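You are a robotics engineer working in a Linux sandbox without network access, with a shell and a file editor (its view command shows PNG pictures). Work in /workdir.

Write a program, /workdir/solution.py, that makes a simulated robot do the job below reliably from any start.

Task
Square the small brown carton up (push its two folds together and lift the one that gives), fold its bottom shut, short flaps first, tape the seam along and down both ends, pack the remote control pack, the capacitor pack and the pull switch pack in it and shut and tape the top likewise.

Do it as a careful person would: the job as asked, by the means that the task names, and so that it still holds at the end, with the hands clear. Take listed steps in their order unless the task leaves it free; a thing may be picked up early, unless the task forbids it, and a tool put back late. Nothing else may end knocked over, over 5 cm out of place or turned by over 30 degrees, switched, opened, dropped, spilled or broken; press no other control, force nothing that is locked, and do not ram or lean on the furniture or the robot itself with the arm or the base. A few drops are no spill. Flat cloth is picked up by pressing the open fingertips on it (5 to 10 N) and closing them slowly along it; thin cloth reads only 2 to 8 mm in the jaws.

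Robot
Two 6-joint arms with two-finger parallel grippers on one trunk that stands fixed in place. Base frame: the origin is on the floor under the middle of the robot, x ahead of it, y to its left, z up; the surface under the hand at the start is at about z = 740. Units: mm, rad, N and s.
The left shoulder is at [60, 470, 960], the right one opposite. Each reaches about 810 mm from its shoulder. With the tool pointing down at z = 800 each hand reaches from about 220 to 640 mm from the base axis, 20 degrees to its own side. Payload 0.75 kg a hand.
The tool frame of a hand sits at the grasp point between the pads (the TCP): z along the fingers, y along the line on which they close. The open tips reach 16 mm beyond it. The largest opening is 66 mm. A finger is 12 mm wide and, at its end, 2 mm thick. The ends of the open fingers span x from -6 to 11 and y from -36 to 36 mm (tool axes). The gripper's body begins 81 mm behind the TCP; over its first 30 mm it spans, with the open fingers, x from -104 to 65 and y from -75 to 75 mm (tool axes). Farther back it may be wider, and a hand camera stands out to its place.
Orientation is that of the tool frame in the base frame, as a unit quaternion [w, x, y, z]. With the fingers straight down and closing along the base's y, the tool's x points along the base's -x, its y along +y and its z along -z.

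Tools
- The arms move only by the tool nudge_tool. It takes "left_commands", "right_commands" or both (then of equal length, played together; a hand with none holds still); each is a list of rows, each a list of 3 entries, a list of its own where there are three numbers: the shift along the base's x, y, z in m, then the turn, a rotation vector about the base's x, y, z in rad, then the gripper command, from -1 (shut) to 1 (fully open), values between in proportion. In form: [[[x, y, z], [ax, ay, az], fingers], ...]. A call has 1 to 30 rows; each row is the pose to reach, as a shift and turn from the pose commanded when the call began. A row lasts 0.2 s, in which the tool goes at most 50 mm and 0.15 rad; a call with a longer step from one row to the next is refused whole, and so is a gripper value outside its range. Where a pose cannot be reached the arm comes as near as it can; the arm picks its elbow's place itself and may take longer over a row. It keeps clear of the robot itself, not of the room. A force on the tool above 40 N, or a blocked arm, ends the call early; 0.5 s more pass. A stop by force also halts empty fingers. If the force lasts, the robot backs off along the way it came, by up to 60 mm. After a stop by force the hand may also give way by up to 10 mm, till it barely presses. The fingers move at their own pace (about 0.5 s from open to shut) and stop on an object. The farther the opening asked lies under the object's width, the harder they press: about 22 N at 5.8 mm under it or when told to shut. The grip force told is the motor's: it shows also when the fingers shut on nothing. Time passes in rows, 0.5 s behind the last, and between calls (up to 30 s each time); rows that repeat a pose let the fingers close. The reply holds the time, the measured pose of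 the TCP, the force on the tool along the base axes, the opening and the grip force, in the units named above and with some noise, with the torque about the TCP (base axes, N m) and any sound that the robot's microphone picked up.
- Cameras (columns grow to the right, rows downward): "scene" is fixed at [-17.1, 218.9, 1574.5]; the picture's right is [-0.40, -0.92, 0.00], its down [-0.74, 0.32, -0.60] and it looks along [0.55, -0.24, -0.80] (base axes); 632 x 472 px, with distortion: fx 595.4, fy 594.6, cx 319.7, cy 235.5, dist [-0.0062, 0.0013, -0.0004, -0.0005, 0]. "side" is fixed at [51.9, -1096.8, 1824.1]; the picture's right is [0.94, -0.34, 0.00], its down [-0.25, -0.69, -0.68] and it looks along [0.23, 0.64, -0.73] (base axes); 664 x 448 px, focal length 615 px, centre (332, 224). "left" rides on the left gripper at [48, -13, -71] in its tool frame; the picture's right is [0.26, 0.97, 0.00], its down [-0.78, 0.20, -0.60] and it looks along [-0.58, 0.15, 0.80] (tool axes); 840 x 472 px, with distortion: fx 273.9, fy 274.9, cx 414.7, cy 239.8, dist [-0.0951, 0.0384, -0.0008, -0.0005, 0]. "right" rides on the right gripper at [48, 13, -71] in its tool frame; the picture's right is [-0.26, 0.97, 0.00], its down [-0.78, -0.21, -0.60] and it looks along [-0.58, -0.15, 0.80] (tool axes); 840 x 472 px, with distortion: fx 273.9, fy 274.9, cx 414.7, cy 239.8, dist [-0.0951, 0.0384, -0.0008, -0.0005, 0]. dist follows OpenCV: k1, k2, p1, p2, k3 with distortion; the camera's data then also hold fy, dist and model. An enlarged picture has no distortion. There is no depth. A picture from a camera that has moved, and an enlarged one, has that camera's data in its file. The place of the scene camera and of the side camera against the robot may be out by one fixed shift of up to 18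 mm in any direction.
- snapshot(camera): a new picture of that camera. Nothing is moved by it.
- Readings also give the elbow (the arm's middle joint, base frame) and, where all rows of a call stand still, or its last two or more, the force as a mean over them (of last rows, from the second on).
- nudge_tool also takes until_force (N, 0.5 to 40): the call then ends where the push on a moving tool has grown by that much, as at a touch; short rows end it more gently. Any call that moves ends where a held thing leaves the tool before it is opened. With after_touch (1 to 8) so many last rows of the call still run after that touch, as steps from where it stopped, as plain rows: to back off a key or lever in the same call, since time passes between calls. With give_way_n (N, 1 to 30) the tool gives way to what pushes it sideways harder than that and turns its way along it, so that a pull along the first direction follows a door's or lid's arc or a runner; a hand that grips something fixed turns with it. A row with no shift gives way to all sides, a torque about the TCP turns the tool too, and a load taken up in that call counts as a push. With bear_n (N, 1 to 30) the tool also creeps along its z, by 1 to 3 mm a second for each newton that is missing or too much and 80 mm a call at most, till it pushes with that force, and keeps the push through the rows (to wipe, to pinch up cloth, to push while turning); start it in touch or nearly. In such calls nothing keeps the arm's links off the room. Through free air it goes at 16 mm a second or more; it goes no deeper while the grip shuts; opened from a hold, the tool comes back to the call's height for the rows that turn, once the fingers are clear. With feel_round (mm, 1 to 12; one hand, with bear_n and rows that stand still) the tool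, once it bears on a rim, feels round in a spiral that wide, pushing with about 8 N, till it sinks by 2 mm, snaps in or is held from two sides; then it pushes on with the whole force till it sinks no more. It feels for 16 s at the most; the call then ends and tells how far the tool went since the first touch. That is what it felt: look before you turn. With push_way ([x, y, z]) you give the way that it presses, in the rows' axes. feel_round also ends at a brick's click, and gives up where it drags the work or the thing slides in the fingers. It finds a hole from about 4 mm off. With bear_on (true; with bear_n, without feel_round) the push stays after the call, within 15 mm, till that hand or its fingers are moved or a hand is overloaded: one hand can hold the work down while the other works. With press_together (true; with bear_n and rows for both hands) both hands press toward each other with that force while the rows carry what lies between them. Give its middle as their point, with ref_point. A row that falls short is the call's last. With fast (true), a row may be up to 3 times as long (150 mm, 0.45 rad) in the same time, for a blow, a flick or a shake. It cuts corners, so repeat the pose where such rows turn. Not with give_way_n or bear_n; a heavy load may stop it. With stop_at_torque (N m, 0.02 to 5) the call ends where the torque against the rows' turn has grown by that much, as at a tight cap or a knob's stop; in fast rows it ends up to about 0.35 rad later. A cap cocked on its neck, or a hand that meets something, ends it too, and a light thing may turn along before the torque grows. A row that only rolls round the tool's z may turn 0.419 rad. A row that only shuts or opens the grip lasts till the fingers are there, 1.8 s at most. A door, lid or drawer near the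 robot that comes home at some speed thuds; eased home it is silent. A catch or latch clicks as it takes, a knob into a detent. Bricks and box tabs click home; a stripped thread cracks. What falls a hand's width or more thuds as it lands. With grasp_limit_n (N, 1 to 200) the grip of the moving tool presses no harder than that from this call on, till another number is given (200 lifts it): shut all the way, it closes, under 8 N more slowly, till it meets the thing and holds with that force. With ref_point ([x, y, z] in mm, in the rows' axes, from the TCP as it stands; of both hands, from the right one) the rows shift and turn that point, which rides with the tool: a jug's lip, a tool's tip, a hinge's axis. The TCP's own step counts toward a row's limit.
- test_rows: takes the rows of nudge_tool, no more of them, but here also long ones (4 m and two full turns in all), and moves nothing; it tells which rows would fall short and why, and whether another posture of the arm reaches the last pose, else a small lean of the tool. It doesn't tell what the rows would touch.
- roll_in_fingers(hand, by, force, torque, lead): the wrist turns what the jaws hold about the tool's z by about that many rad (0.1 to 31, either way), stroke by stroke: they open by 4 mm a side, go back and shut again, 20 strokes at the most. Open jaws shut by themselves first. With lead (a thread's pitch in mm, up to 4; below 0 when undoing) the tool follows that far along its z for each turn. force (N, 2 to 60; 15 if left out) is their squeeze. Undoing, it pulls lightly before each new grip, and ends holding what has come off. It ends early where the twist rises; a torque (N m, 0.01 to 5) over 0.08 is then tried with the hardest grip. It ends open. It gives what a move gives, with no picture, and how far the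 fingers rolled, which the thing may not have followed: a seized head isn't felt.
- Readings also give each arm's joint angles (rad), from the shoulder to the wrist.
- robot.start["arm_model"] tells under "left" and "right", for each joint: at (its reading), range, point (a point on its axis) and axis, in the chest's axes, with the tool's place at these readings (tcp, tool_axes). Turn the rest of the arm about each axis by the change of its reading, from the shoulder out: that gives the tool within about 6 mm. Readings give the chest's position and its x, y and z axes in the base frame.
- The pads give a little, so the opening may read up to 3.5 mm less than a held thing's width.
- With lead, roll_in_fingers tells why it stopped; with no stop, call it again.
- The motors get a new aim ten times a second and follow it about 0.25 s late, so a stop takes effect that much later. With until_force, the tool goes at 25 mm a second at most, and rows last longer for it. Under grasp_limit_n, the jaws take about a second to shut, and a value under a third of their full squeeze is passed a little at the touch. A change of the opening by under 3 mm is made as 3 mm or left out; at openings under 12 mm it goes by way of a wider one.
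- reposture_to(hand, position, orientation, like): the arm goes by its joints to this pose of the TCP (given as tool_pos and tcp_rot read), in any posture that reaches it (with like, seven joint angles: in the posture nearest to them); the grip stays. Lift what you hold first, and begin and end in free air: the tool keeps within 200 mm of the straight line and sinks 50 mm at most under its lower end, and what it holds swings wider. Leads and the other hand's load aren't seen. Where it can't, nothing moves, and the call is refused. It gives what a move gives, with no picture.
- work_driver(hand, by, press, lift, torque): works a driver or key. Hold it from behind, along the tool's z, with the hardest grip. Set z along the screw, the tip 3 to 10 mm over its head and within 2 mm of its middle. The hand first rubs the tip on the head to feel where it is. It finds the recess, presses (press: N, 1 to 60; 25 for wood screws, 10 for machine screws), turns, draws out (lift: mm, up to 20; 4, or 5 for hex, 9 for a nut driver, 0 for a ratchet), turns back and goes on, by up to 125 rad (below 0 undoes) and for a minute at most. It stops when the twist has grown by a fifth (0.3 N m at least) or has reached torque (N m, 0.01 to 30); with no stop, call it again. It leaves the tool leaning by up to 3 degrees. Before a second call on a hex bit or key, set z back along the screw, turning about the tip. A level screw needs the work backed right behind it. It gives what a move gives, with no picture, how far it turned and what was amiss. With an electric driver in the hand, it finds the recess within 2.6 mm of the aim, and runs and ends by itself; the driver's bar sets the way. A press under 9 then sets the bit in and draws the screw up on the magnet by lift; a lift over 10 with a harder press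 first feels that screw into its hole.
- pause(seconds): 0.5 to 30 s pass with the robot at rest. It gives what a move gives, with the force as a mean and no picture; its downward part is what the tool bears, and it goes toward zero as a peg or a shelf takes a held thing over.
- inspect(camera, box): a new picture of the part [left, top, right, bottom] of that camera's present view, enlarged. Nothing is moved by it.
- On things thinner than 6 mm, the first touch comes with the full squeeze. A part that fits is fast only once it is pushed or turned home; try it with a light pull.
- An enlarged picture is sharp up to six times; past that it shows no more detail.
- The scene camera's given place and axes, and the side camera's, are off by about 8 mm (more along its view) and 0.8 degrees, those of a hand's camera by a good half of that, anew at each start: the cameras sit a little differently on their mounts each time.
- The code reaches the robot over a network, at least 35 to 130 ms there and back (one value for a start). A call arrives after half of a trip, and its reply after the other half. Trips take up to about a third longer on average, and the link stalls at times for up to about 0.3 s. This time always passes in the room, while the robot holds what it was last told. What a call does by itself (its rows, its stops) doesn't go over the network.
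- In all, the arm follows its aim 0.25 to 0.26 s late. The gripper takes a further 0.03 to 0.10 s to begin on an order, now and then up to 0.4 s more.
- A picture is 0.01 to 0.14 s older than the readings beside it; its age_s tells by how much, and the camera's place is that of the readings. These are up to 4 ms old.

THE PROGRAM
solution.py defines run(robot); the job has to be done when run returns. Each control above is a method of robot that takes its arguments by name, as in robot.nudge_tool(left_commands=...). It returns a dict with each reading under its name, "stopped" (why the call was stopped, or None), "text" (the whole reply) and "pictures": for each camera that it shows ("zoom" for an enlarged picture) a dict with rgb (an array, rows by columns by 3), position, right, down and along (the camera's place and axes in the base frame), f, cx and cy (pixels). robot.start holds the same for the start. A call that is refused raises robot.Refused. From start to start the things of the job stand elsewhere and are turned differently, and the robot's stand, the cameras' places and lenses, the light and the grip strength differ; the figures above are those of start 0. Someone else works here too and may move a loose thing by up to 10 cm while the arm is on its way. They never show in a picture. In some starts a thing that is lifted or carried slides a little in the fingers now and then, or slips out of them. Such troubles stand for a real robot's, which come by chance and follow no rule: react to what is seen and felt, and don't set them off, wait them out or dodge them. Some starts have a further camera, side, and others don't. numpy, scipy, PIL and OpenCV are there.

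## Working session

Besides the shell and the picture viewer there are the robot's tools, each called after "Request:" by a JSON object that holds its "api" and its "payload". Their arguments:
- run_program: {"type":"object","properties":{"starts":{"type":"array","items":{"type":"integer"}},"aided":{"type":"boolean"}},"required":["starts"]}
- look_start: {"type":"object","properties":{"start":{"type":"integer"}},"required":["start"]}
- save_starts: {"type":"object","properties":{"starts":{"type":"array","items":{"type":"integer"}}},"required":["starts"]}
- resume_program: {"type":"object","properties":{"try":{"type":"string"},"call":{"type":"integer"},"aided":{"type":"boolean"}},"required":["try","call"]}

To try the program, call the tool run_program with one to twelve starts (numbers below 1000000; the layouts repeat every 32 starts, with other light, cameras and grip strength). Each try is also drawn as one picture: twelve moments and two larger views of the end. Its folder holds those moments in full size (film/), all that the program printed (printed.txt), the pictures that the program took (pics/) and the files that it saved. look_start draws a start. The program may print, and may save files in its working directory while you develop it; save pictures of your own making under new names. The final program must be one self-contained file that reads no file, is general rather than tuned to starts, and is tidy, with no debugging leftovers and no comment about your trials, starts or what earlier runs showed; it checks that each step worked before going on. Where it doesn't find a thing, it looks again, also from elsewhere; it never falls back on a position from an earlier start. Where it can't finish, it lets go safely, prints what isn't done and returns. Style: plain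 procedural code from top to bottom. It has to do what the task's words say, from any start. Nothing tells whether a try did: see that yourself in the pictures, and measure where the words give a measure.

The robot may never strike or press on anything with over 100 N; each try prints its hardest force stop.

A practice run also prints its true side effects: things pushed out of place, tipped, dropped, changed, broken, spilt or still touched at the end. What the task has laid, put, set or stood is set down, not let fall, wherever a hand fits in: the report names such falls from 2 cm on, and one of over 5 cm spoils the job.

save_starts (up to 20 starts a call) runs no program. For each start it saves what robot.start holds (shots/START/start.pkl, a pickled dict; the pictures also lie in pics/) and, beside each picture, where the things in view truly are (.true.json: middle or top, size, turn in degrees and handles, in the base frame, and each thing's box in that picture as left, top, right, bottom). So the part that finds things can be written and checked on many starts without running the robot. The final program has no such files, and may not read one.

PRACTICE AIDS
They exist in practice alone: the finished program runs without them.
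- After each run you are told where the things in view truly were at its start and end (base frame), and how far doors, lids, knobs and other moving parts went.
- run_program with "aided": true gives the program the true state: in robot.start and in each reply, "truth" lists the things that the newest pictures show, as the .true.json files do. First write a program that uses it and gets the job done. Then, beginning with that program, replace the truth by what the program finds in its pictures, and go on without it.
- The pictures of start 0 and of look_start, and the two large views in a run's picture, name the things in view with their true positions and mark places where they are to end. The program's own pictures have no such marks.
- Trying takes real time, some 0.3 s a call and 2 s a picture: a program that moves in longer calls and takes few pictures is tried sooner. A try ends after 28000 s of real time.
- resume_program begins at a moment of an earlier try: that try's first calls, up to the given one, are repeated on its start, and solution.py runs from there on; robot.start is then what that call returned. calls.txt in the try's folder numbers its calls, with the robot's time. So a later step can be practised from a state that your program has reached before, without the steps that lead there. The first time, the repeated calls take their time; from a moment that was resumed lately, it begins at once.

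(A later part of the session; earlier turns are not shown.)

```bash
cd /workdir; ls; wc -l src/*.py
```

```text
__pycache__
dev
final_094.py
pics
runs
shots
solution.py
src
src_079
src_091
src_093
start0
tools
view
    32 src/dev0.py
   114 src/dev1.py
   349 src/p1_base.py
   532 src/p2_vision.py
   410 src/p3_steps.py
   441 src/p4_tape.py
   158 src/p5_job.py
    20 src/x1.py
    19 src/x2.py
     6 src/x3.py
    68 src/x4.py
  2149 total
```

```bash
cd /workdir; cat src/p1_base.py
```

```text
"""Erects a small carton, tapes its bottom, packs three packs in it and tapes its top.

Units are mm, N and degrees (joint angles in rad), in the robot's base frame.
"""
import cv2
import numpy as np
from scipy.optimize import least_squares
from scipy.spatial.transform import Rotation

# ---------------------------------------------------------------- geometry


def V(*a):
    return np.array(a, float)


O, X, Y, Z = V(0, 0, 0), V(1, 0, 0), V(0, 1, 0), V(0, 0, 1)
TABLE = 740.0
norm = np.linalg.norm


def unit(v):
    return np.asarray(v, float) / norm(v)


def sind(d):
    return np.sin(np.radians(d))


def cosd(d):
    return np.cos(np.radians(d))


def wrap(d, period=360):
    return (d + period / 2) % period - period / 2


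def rotvec(v):
    return cv2.Rodrigues(np.asarray(v, float))[0]


def logrot(R):
    return Rotation.from_matrix(R).as_rotvec()


def turn(axis, d):
    return rotvec(unit(axis) * np.radians(d))


def ry(d):
    c, s = cosd(d), sind(d)
    return np.array([[c, 0, s], [0, 1, 0], [-s, 0, c]])


def rz(d):
    c, s = cosd(d), sind(d)
    return np.array([[c, -s, 0], [s, c, 0], [0, 0, 1]])


def heading(d):
    return V(cosd(d), sind(d), 0)


def frame(z, y):
    """Tool axes with the fingers along z, closing as nearly along y as they can."""
    z = unit(z)
    y = unit(y - z * (y @ z))
    return np.column_stack([np.cross(y, z), y, z])


def lean(d, by, roll=0):
    """Tool axes that point down, leaning `by` toward the level direction d, jaws across d."""
    return frame(unit(d) * sind(by) - Z * cosd(by), np.cross(Z, d)) @ rz(roll)


def grid(*axes):
    return np.stack(np.meshgrid(*axes, indexing='ij'), -1).reshape(-1, len(axes)).astype(float)


# ---------------------------------------------------------------- arm model

HANDS = ('left', 'right')
SIDE = {'left': 1, 'right': -1}
SHOULDER = {'left': V(60, 470, 960), 'right': V(60, -470, 960)}
MIRROR = {'left': V(-1, 1, 1, -1, 1, -1), 'right': V(1, 1, 1, 1, 1, 1)}
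UPPER_ARM, ELBOW_BEND, FOREARM, HAND = 305.9, 0.196, 300.0, 199.7
JOINT_MIN = V(-3.054, -1.815, 0.035, -3.054, -1.832, -3.054)
JOINT_MAX = V(3.054, 1.221, 3.106, 3.054, 2.199, 3.054)
STIFFNESS = V(80, 280, 270, 70, 140, 10) * 1000          # N mm / rad
FRICTION = V(.0024, .0117, .0096, .0038, .0043, .0034)   # rad by which a joint trails
REACH = 598                                              # shoulder to wrist
TIP = V(0, 0, 16)


def forward(h, a):
    """TCP, tool axes, Jacobian and the joints' places for six joint angles."""
    a = np.degrees(a)
    R1 = rz(a[0])
    shoulder = SHOULDER[h]
    elbow = shoulder + R1 @ ry(a[1] + np.degrees(ELBOW_BEND))[:, 2] * UPPER_ARM
    R3 = R1 @ ry(a[1] + a[2])
    wrist = elbow + R3[:, 2] * FOREARM
    R4 = R3 @ rz(a[3])
    R = R4 @ ry(a[4]) @ rz(a[5])
    p = wrist + R[:, 2] * HAND
    axes = np.array([Z, R1[:, 1], R1[:, 1], R3[:, 2], R4[:, 1], R[:, 2]])
    joints = np.array([shoulder, shoulder, elbow, wrist, wrist, wrist])
    return p, R, np.vstack([np.cross(axes, p - joints).T, axes.T]), joints


def tool(h, a):
    return forward(h, a)[:2]


def wrist_reach(h, p, R):
    return norm(p - R[:, 2] * HAND - SHOULDER[h])


def drawn_in(h, p, R):
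    """The pose, brought toward the shoulder on the level as far as it takes to be within easy reach."""
    d = p - R[:, 2] * HAND - SHOULDER[h]
    return p - unit(d * (1, 1, 0)) * max(0, norm(d[:2]) - np.sqrt((REACH - 18) ** 2 - d[2] ** 2)), R


def inverse(h, p, R, flipped):
    """Joint angles for a pose, with the wrist bent one way or, flipped, the other."""
    d = p - R[:, 2] * HAND - SHOULDER[h]
    elbow = np.arccos(np.clip((d @ d - UPPER_ARM ** 2 - FOREARM ** 2) / (2 * UPPER_ARM * FOREARM), -1, 1))
    rise = np.arctan2(np.hypot(d[0], d[1]), d[2])
    rise -= np.arctan2(FOREARM * np.sin(elbow), UPPER_ARM + FOREARM * np.cos(elbow))
    a1, a2, a3 = np.arctan2(d[1], d[0]), rise - ELBOW_BEND, elbow + ELBOW_BEND
    M = (rz(np.degrees(a1)) @ ry(np.degrees(a2 + a3))).T @ R
    s = -1 if flipped else 1
    return V(a1, a2, a3, np.arctan2(s * M[1, 2], s * M[0, 2]), s * np.arccos(np.clip(M[2, 2], -1, 1)),
             np.arctan2(s * M[2, 1], -s * M[2, 0]))


def inverse_near(h, p, R, near):
    """The joint angles for a pose that follow on from `near` without a jump."""
    both = [inverse(h, p, R, flipped) for flipped in (False, True)]
    for a in both:
        a[[3, 5]] = near[[3, 5]] + wrap(a[[3, 5]] - near[[3, 5]], 2 * np.pi)
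    return min(both, key=lambda a: np.abs(a - near).sum())


def reachable(h, p, R, a):
    return wrist_reach(h, p, R) < REACH and np.all(a > JOINT_MIN) and np.all(a < JOINT_MAX)


def within_reach(h, p, R):
    return reachable(h, p, R, inverse(h, p, R, False))


def sag(h, a):
    """How far the arm's own weight turns each joint from its command."""
    p, _, J, joints = forward(h, a)

    def moment(d):
        return np.cross(d, -Z * 1e-6) @ J[3:]
    return (moment(joints[2] - joints[0]) * V(0, 23, 0, 0, 0, 0)
            + moment(joints[3] - joints).diagonal() * V(0, 30.4, 28, 0, 0, 0)
            + moment(p - joints[3]) * V(0, 13.6, 12.5, 38, 18.3, 0))


# ---------------------------------------------------------------- motion
# A waypoint is (TCP, tool axes, grip, push); None, or a short tuple, keeps what there is.
# The push is a force on the world, made by commanding the soft joints that much too far.

STATE = {}
ARM = {h: {} for h in HANDS}


def call(name, **arguments):
    """One robot call; keeps its readings and what was heard."""
    reply = getattr(STATE['robot'], name)(**arguments)
    if 'left_tool_pos' in reply:
        take_readings(reply)
    STATE['heard'] += ' '.join(line for line in reply['text'].split('\n') if line.startswith('heard'))
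    return reply


def take_readings(reply):
    for h, arm in ARM.items():
        w, x, y, z = reply[h + '_tcp_rot']
        told = V(*reply[h + '_joint angles'])[[0, 1, 3, 4, 5, 6]] * MIRROR[h]
        finer = inverse_near(h, V(*reply[h + '_tool_pos']), Rotation.from_quat([x, y, z, w]).as_matrix(), told)
        arm['read'] = finer if np.abs(finer - told).max() < .004 else told
        arm['p'], arm['R'] = tool(h, arm['read'] + arm['offset'])
        arm['opening'], arm['force'] = reply[h + '_opening'], V(*reply[h + '_force'])


def begin(robot):
    STATE.clear()
    STATE.update(robot=robot, heard='')
    for arm in ARM.values():
        arm.clear()
        arm.update(offset=np.zeros(6), grip=1.0, push_at=O, load=0.0, load_at=O)
    take_readings(robot.start)
    for h in HANDS:
        hold_still(h)


def set_aim(h, a, **more):
    ARM[h].update(aim=a, **more)
    ARM[h]['aim_p'], ARM[h]['aim_R'] = tool(h, a)


def reposture(h, a, trail):
    arm = ARM[h]
    command = a - arm['offset'] - sag(h, a) + trail + lead(h, a, O)
    p, R = tool(h, command)
    x, y, z, w = Rotation.from_matrix(R).as_quat()
    reply = call('reposture_to', hand=h, position=p.tolist(), orientation=[float(v) for v in (w, x, y, z)],
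                 like=np.insert(command * MIRROR[h], 2, 0).tolist())
    set_aim(h, a, command=(p, R), trail=trail, trim=np.zeros(6), push=O)
    return reply


def hold_still(h):
    """Makes the place where the arm is its aim, with no push."""
    reposture(h, ARM[h]['read'] + ARM[h]['offset'], np.zeros(6))


def lead(h, a, push):
    """The joint offsets that give this push and bear the load in the hand."""
    arm = ARM[h]
    _, R, J, _ = forward(h, a)
    pairs = (push, arm['push_at']), (Z * arm['load'], arm['load_at'])
    return sum(J.T @ np.r_[f, np.cross(R @ r, f)] for f, r in pairs) / STIFFNESS


def command_rows(h, rows):
    """nudge_tool rows for rows of (joint angles, grip, push), and the arm's state behind them."""
    arm = ARM[h]
    p0, R0 = last_p, last_R = arm['command']
    before, trail = arm['aim'] + lead(h, arm['aim'], arm['push']), arm['trail']
    out = []
    for a, grip, push in rows:
        led = a + lead(h, a, push)
        trail, before = np.clip(trail + 4 * (led - before), -FRICTION, FRICTION), led
        p, R = tool(h, led - arm['offset'] - sag(h, a) + trail + arm['trim'])
        step, spin = p - last_p, logrot(R @ last_R.T)
        last_p = last_p + step * min(1, 49.5 / (norm(step) + 1e-9))
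        last_R = rotvec(spin * min(1, .148 / (norm(spin) + 1e-9))) @ last_R
        out.append([((last_p - p0) / 1000).tolist(), logrot(last_R @ R0.T).tolist(), float(grip)])
    return out, dict(a=a, command=(last_p, last_R), trail=trail, grip=grip, push=push)


def play(rows, **options):
    for i in range(0, len(next(iter(rows.values()))), 30):
        made = {h: command_rows(h, rows[h][i:i + 30]) for h in rows}
        reply = call('nudge_tool', **{h + '_commands': made[h][0] for h in rows}, **options)
        for h in rows:
            set_aim(h, **made[h][1])
        if reply['stopped']:
            for h in HANDS:
                hold_still(h)
            raise RuntimeError('an arm was stopped: ' + str(reply['stopped']))


def plan_rows(ways, step, spin, by_joints):
    """Rows of (joint angles, grip, push) that take the hands through their waypoints together."""
    now = {h: (ARM[h]['aim_p'], ARM[h]['aim_R'], ARM[h]['grip'], ARM[h]['push']) for h in ways}
    angles = {h: ARM[h]['aim'] for h in ways}
    rows = {h: [] for h in ways}
    for goals in zip(*ways.values()):
        goal = {h: tuple(old if new is None else new for old, new in zip(now[h], tuple(g) + (None,) * 3))
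                for h, g in zip(ways, goals)}
        tracks, count = {}, 1
        for h in ways:
            (p0, R0), (p1, R1) = now[h][:2], goal[h][:2]
            track = [angles[h]]
            end = inverse(h, p1, R1, angles[h][4] < 0)
            for u in np.linspace(0, 1, 13)[1:]:
                if by_joints:
                    a = angles[h] + (end - angles[h]) * u
                    p, R = (p1, R1) if u == 1 else tool(h, a)
                else:
                    p, R = p0 + (p1 - p0) * u, rotvec(logrot(R1 @ R0.T) * u) @ R0
                    a = inverse_near(h, p, R, track[-1])
                if not reachable(h, p, R, a):
                    raise RuntimeError('the %s arm cannot reach %s' % (h, np.round(p)))
                pa, Ra = tool(h, track[-1])
                need = max(norm(p - pa) / step, norm(logrot(R @ Ra.T)) / spin, np.abs(a - track[-1]).max() / .16)
                count = max(count, int(np.ceil(12 * need - 1e-3)))
                track.append(a)
            tracks[h] = np.array(track)
        for h in ways:
            for u in np.arange(1, count + 1) / count:
                angles[h] = V(*[np.interp(u * 12, range(13), column) for column in tracks[h].T])
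                rows[h].append((angles[h], goal[h][2], now[h][3] + (goal[h][3] - now[h][3]) * u))
        now = goal
    return rows


def move(left=None, right=None, step=30, spin=.11, dwell=0, by_joints=False, **options):
    """Takes one hand or both through lists of waypoints, at `step` mm a row at the most."""
    ways = {h: way for h, way in zip(HANDS, (left, right)) if way}
    rows = plan_rows(ways, step, spin, by_joints)
    play({h: r + r[-1:] * dwell for h, r in rows.items()}, **options)


def go(h, *waypoints, **options):
    move(**{h: list(waypoints)}, **options)


def both(*pairs, **options):
    move([pair[0] for pair in pairs], [pair[1] for pair in pairs], **options)


def shift(h, d, **options):
    go(h, (ARM[h]['aim_p'] + d, None, None, O), **options)


def set_grip(h, grip, dwell=1, **options):
    go(h, (None, None, grip), dwell=dwell, **options)


def swing(h, p, R, grip=None, flipped=False):
    """Goes to a pose in free air by the joints, whatever posture the arm is in."""
    arm = ARM[h]
    a = inverse(h, p, R, flipped)
    if not reachable(h, p, R, a):
        raise RuntimeError('the %s arm cannot reach %s' % (h, np.round(p)))
    if grip is not None and grip != arm['grip']:
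        set_grip(h, grip, 0)
    reply = reposture(h, a, np.clip(4 * (a - arm['aim']), -FRICTION, FRICTION))
    if reply['stopped'] or np.abs(arm['read'] + arm['offset'] - a).max() > .1:
        hold_still(h)
        raise RuntimeError('the %s arm did not get to %s' % (h, np.round(p)))


def settle(*hands):
    """Corrects what the arms, in free air, are short of their aims."""
    hands = [h for h in hands if norm(ARM[h]['p'] - ARM[h]['aim_p']) > 1.5]
    for h in hands:
        arm = ARM[h]
        error = arm['aim'] - arm['offset'] - arm['read']
        taken_up = np.sign(error) * FRICTION * np.where(error * arm['trail'] > 0, 1, .7)
        arm['trail'] = np.where(np.abs(error) > .002, taken_up, arm['trail'])
        arm['trim'] = arm['trim'] + error * .7
    if hands:
        play({h: [(ARM[h]['aim'], ARM[h]['grip'], ARM[h]['push'])] for h in hands})


def wait(seconds):
    call('pause', seconds=seconds)
```

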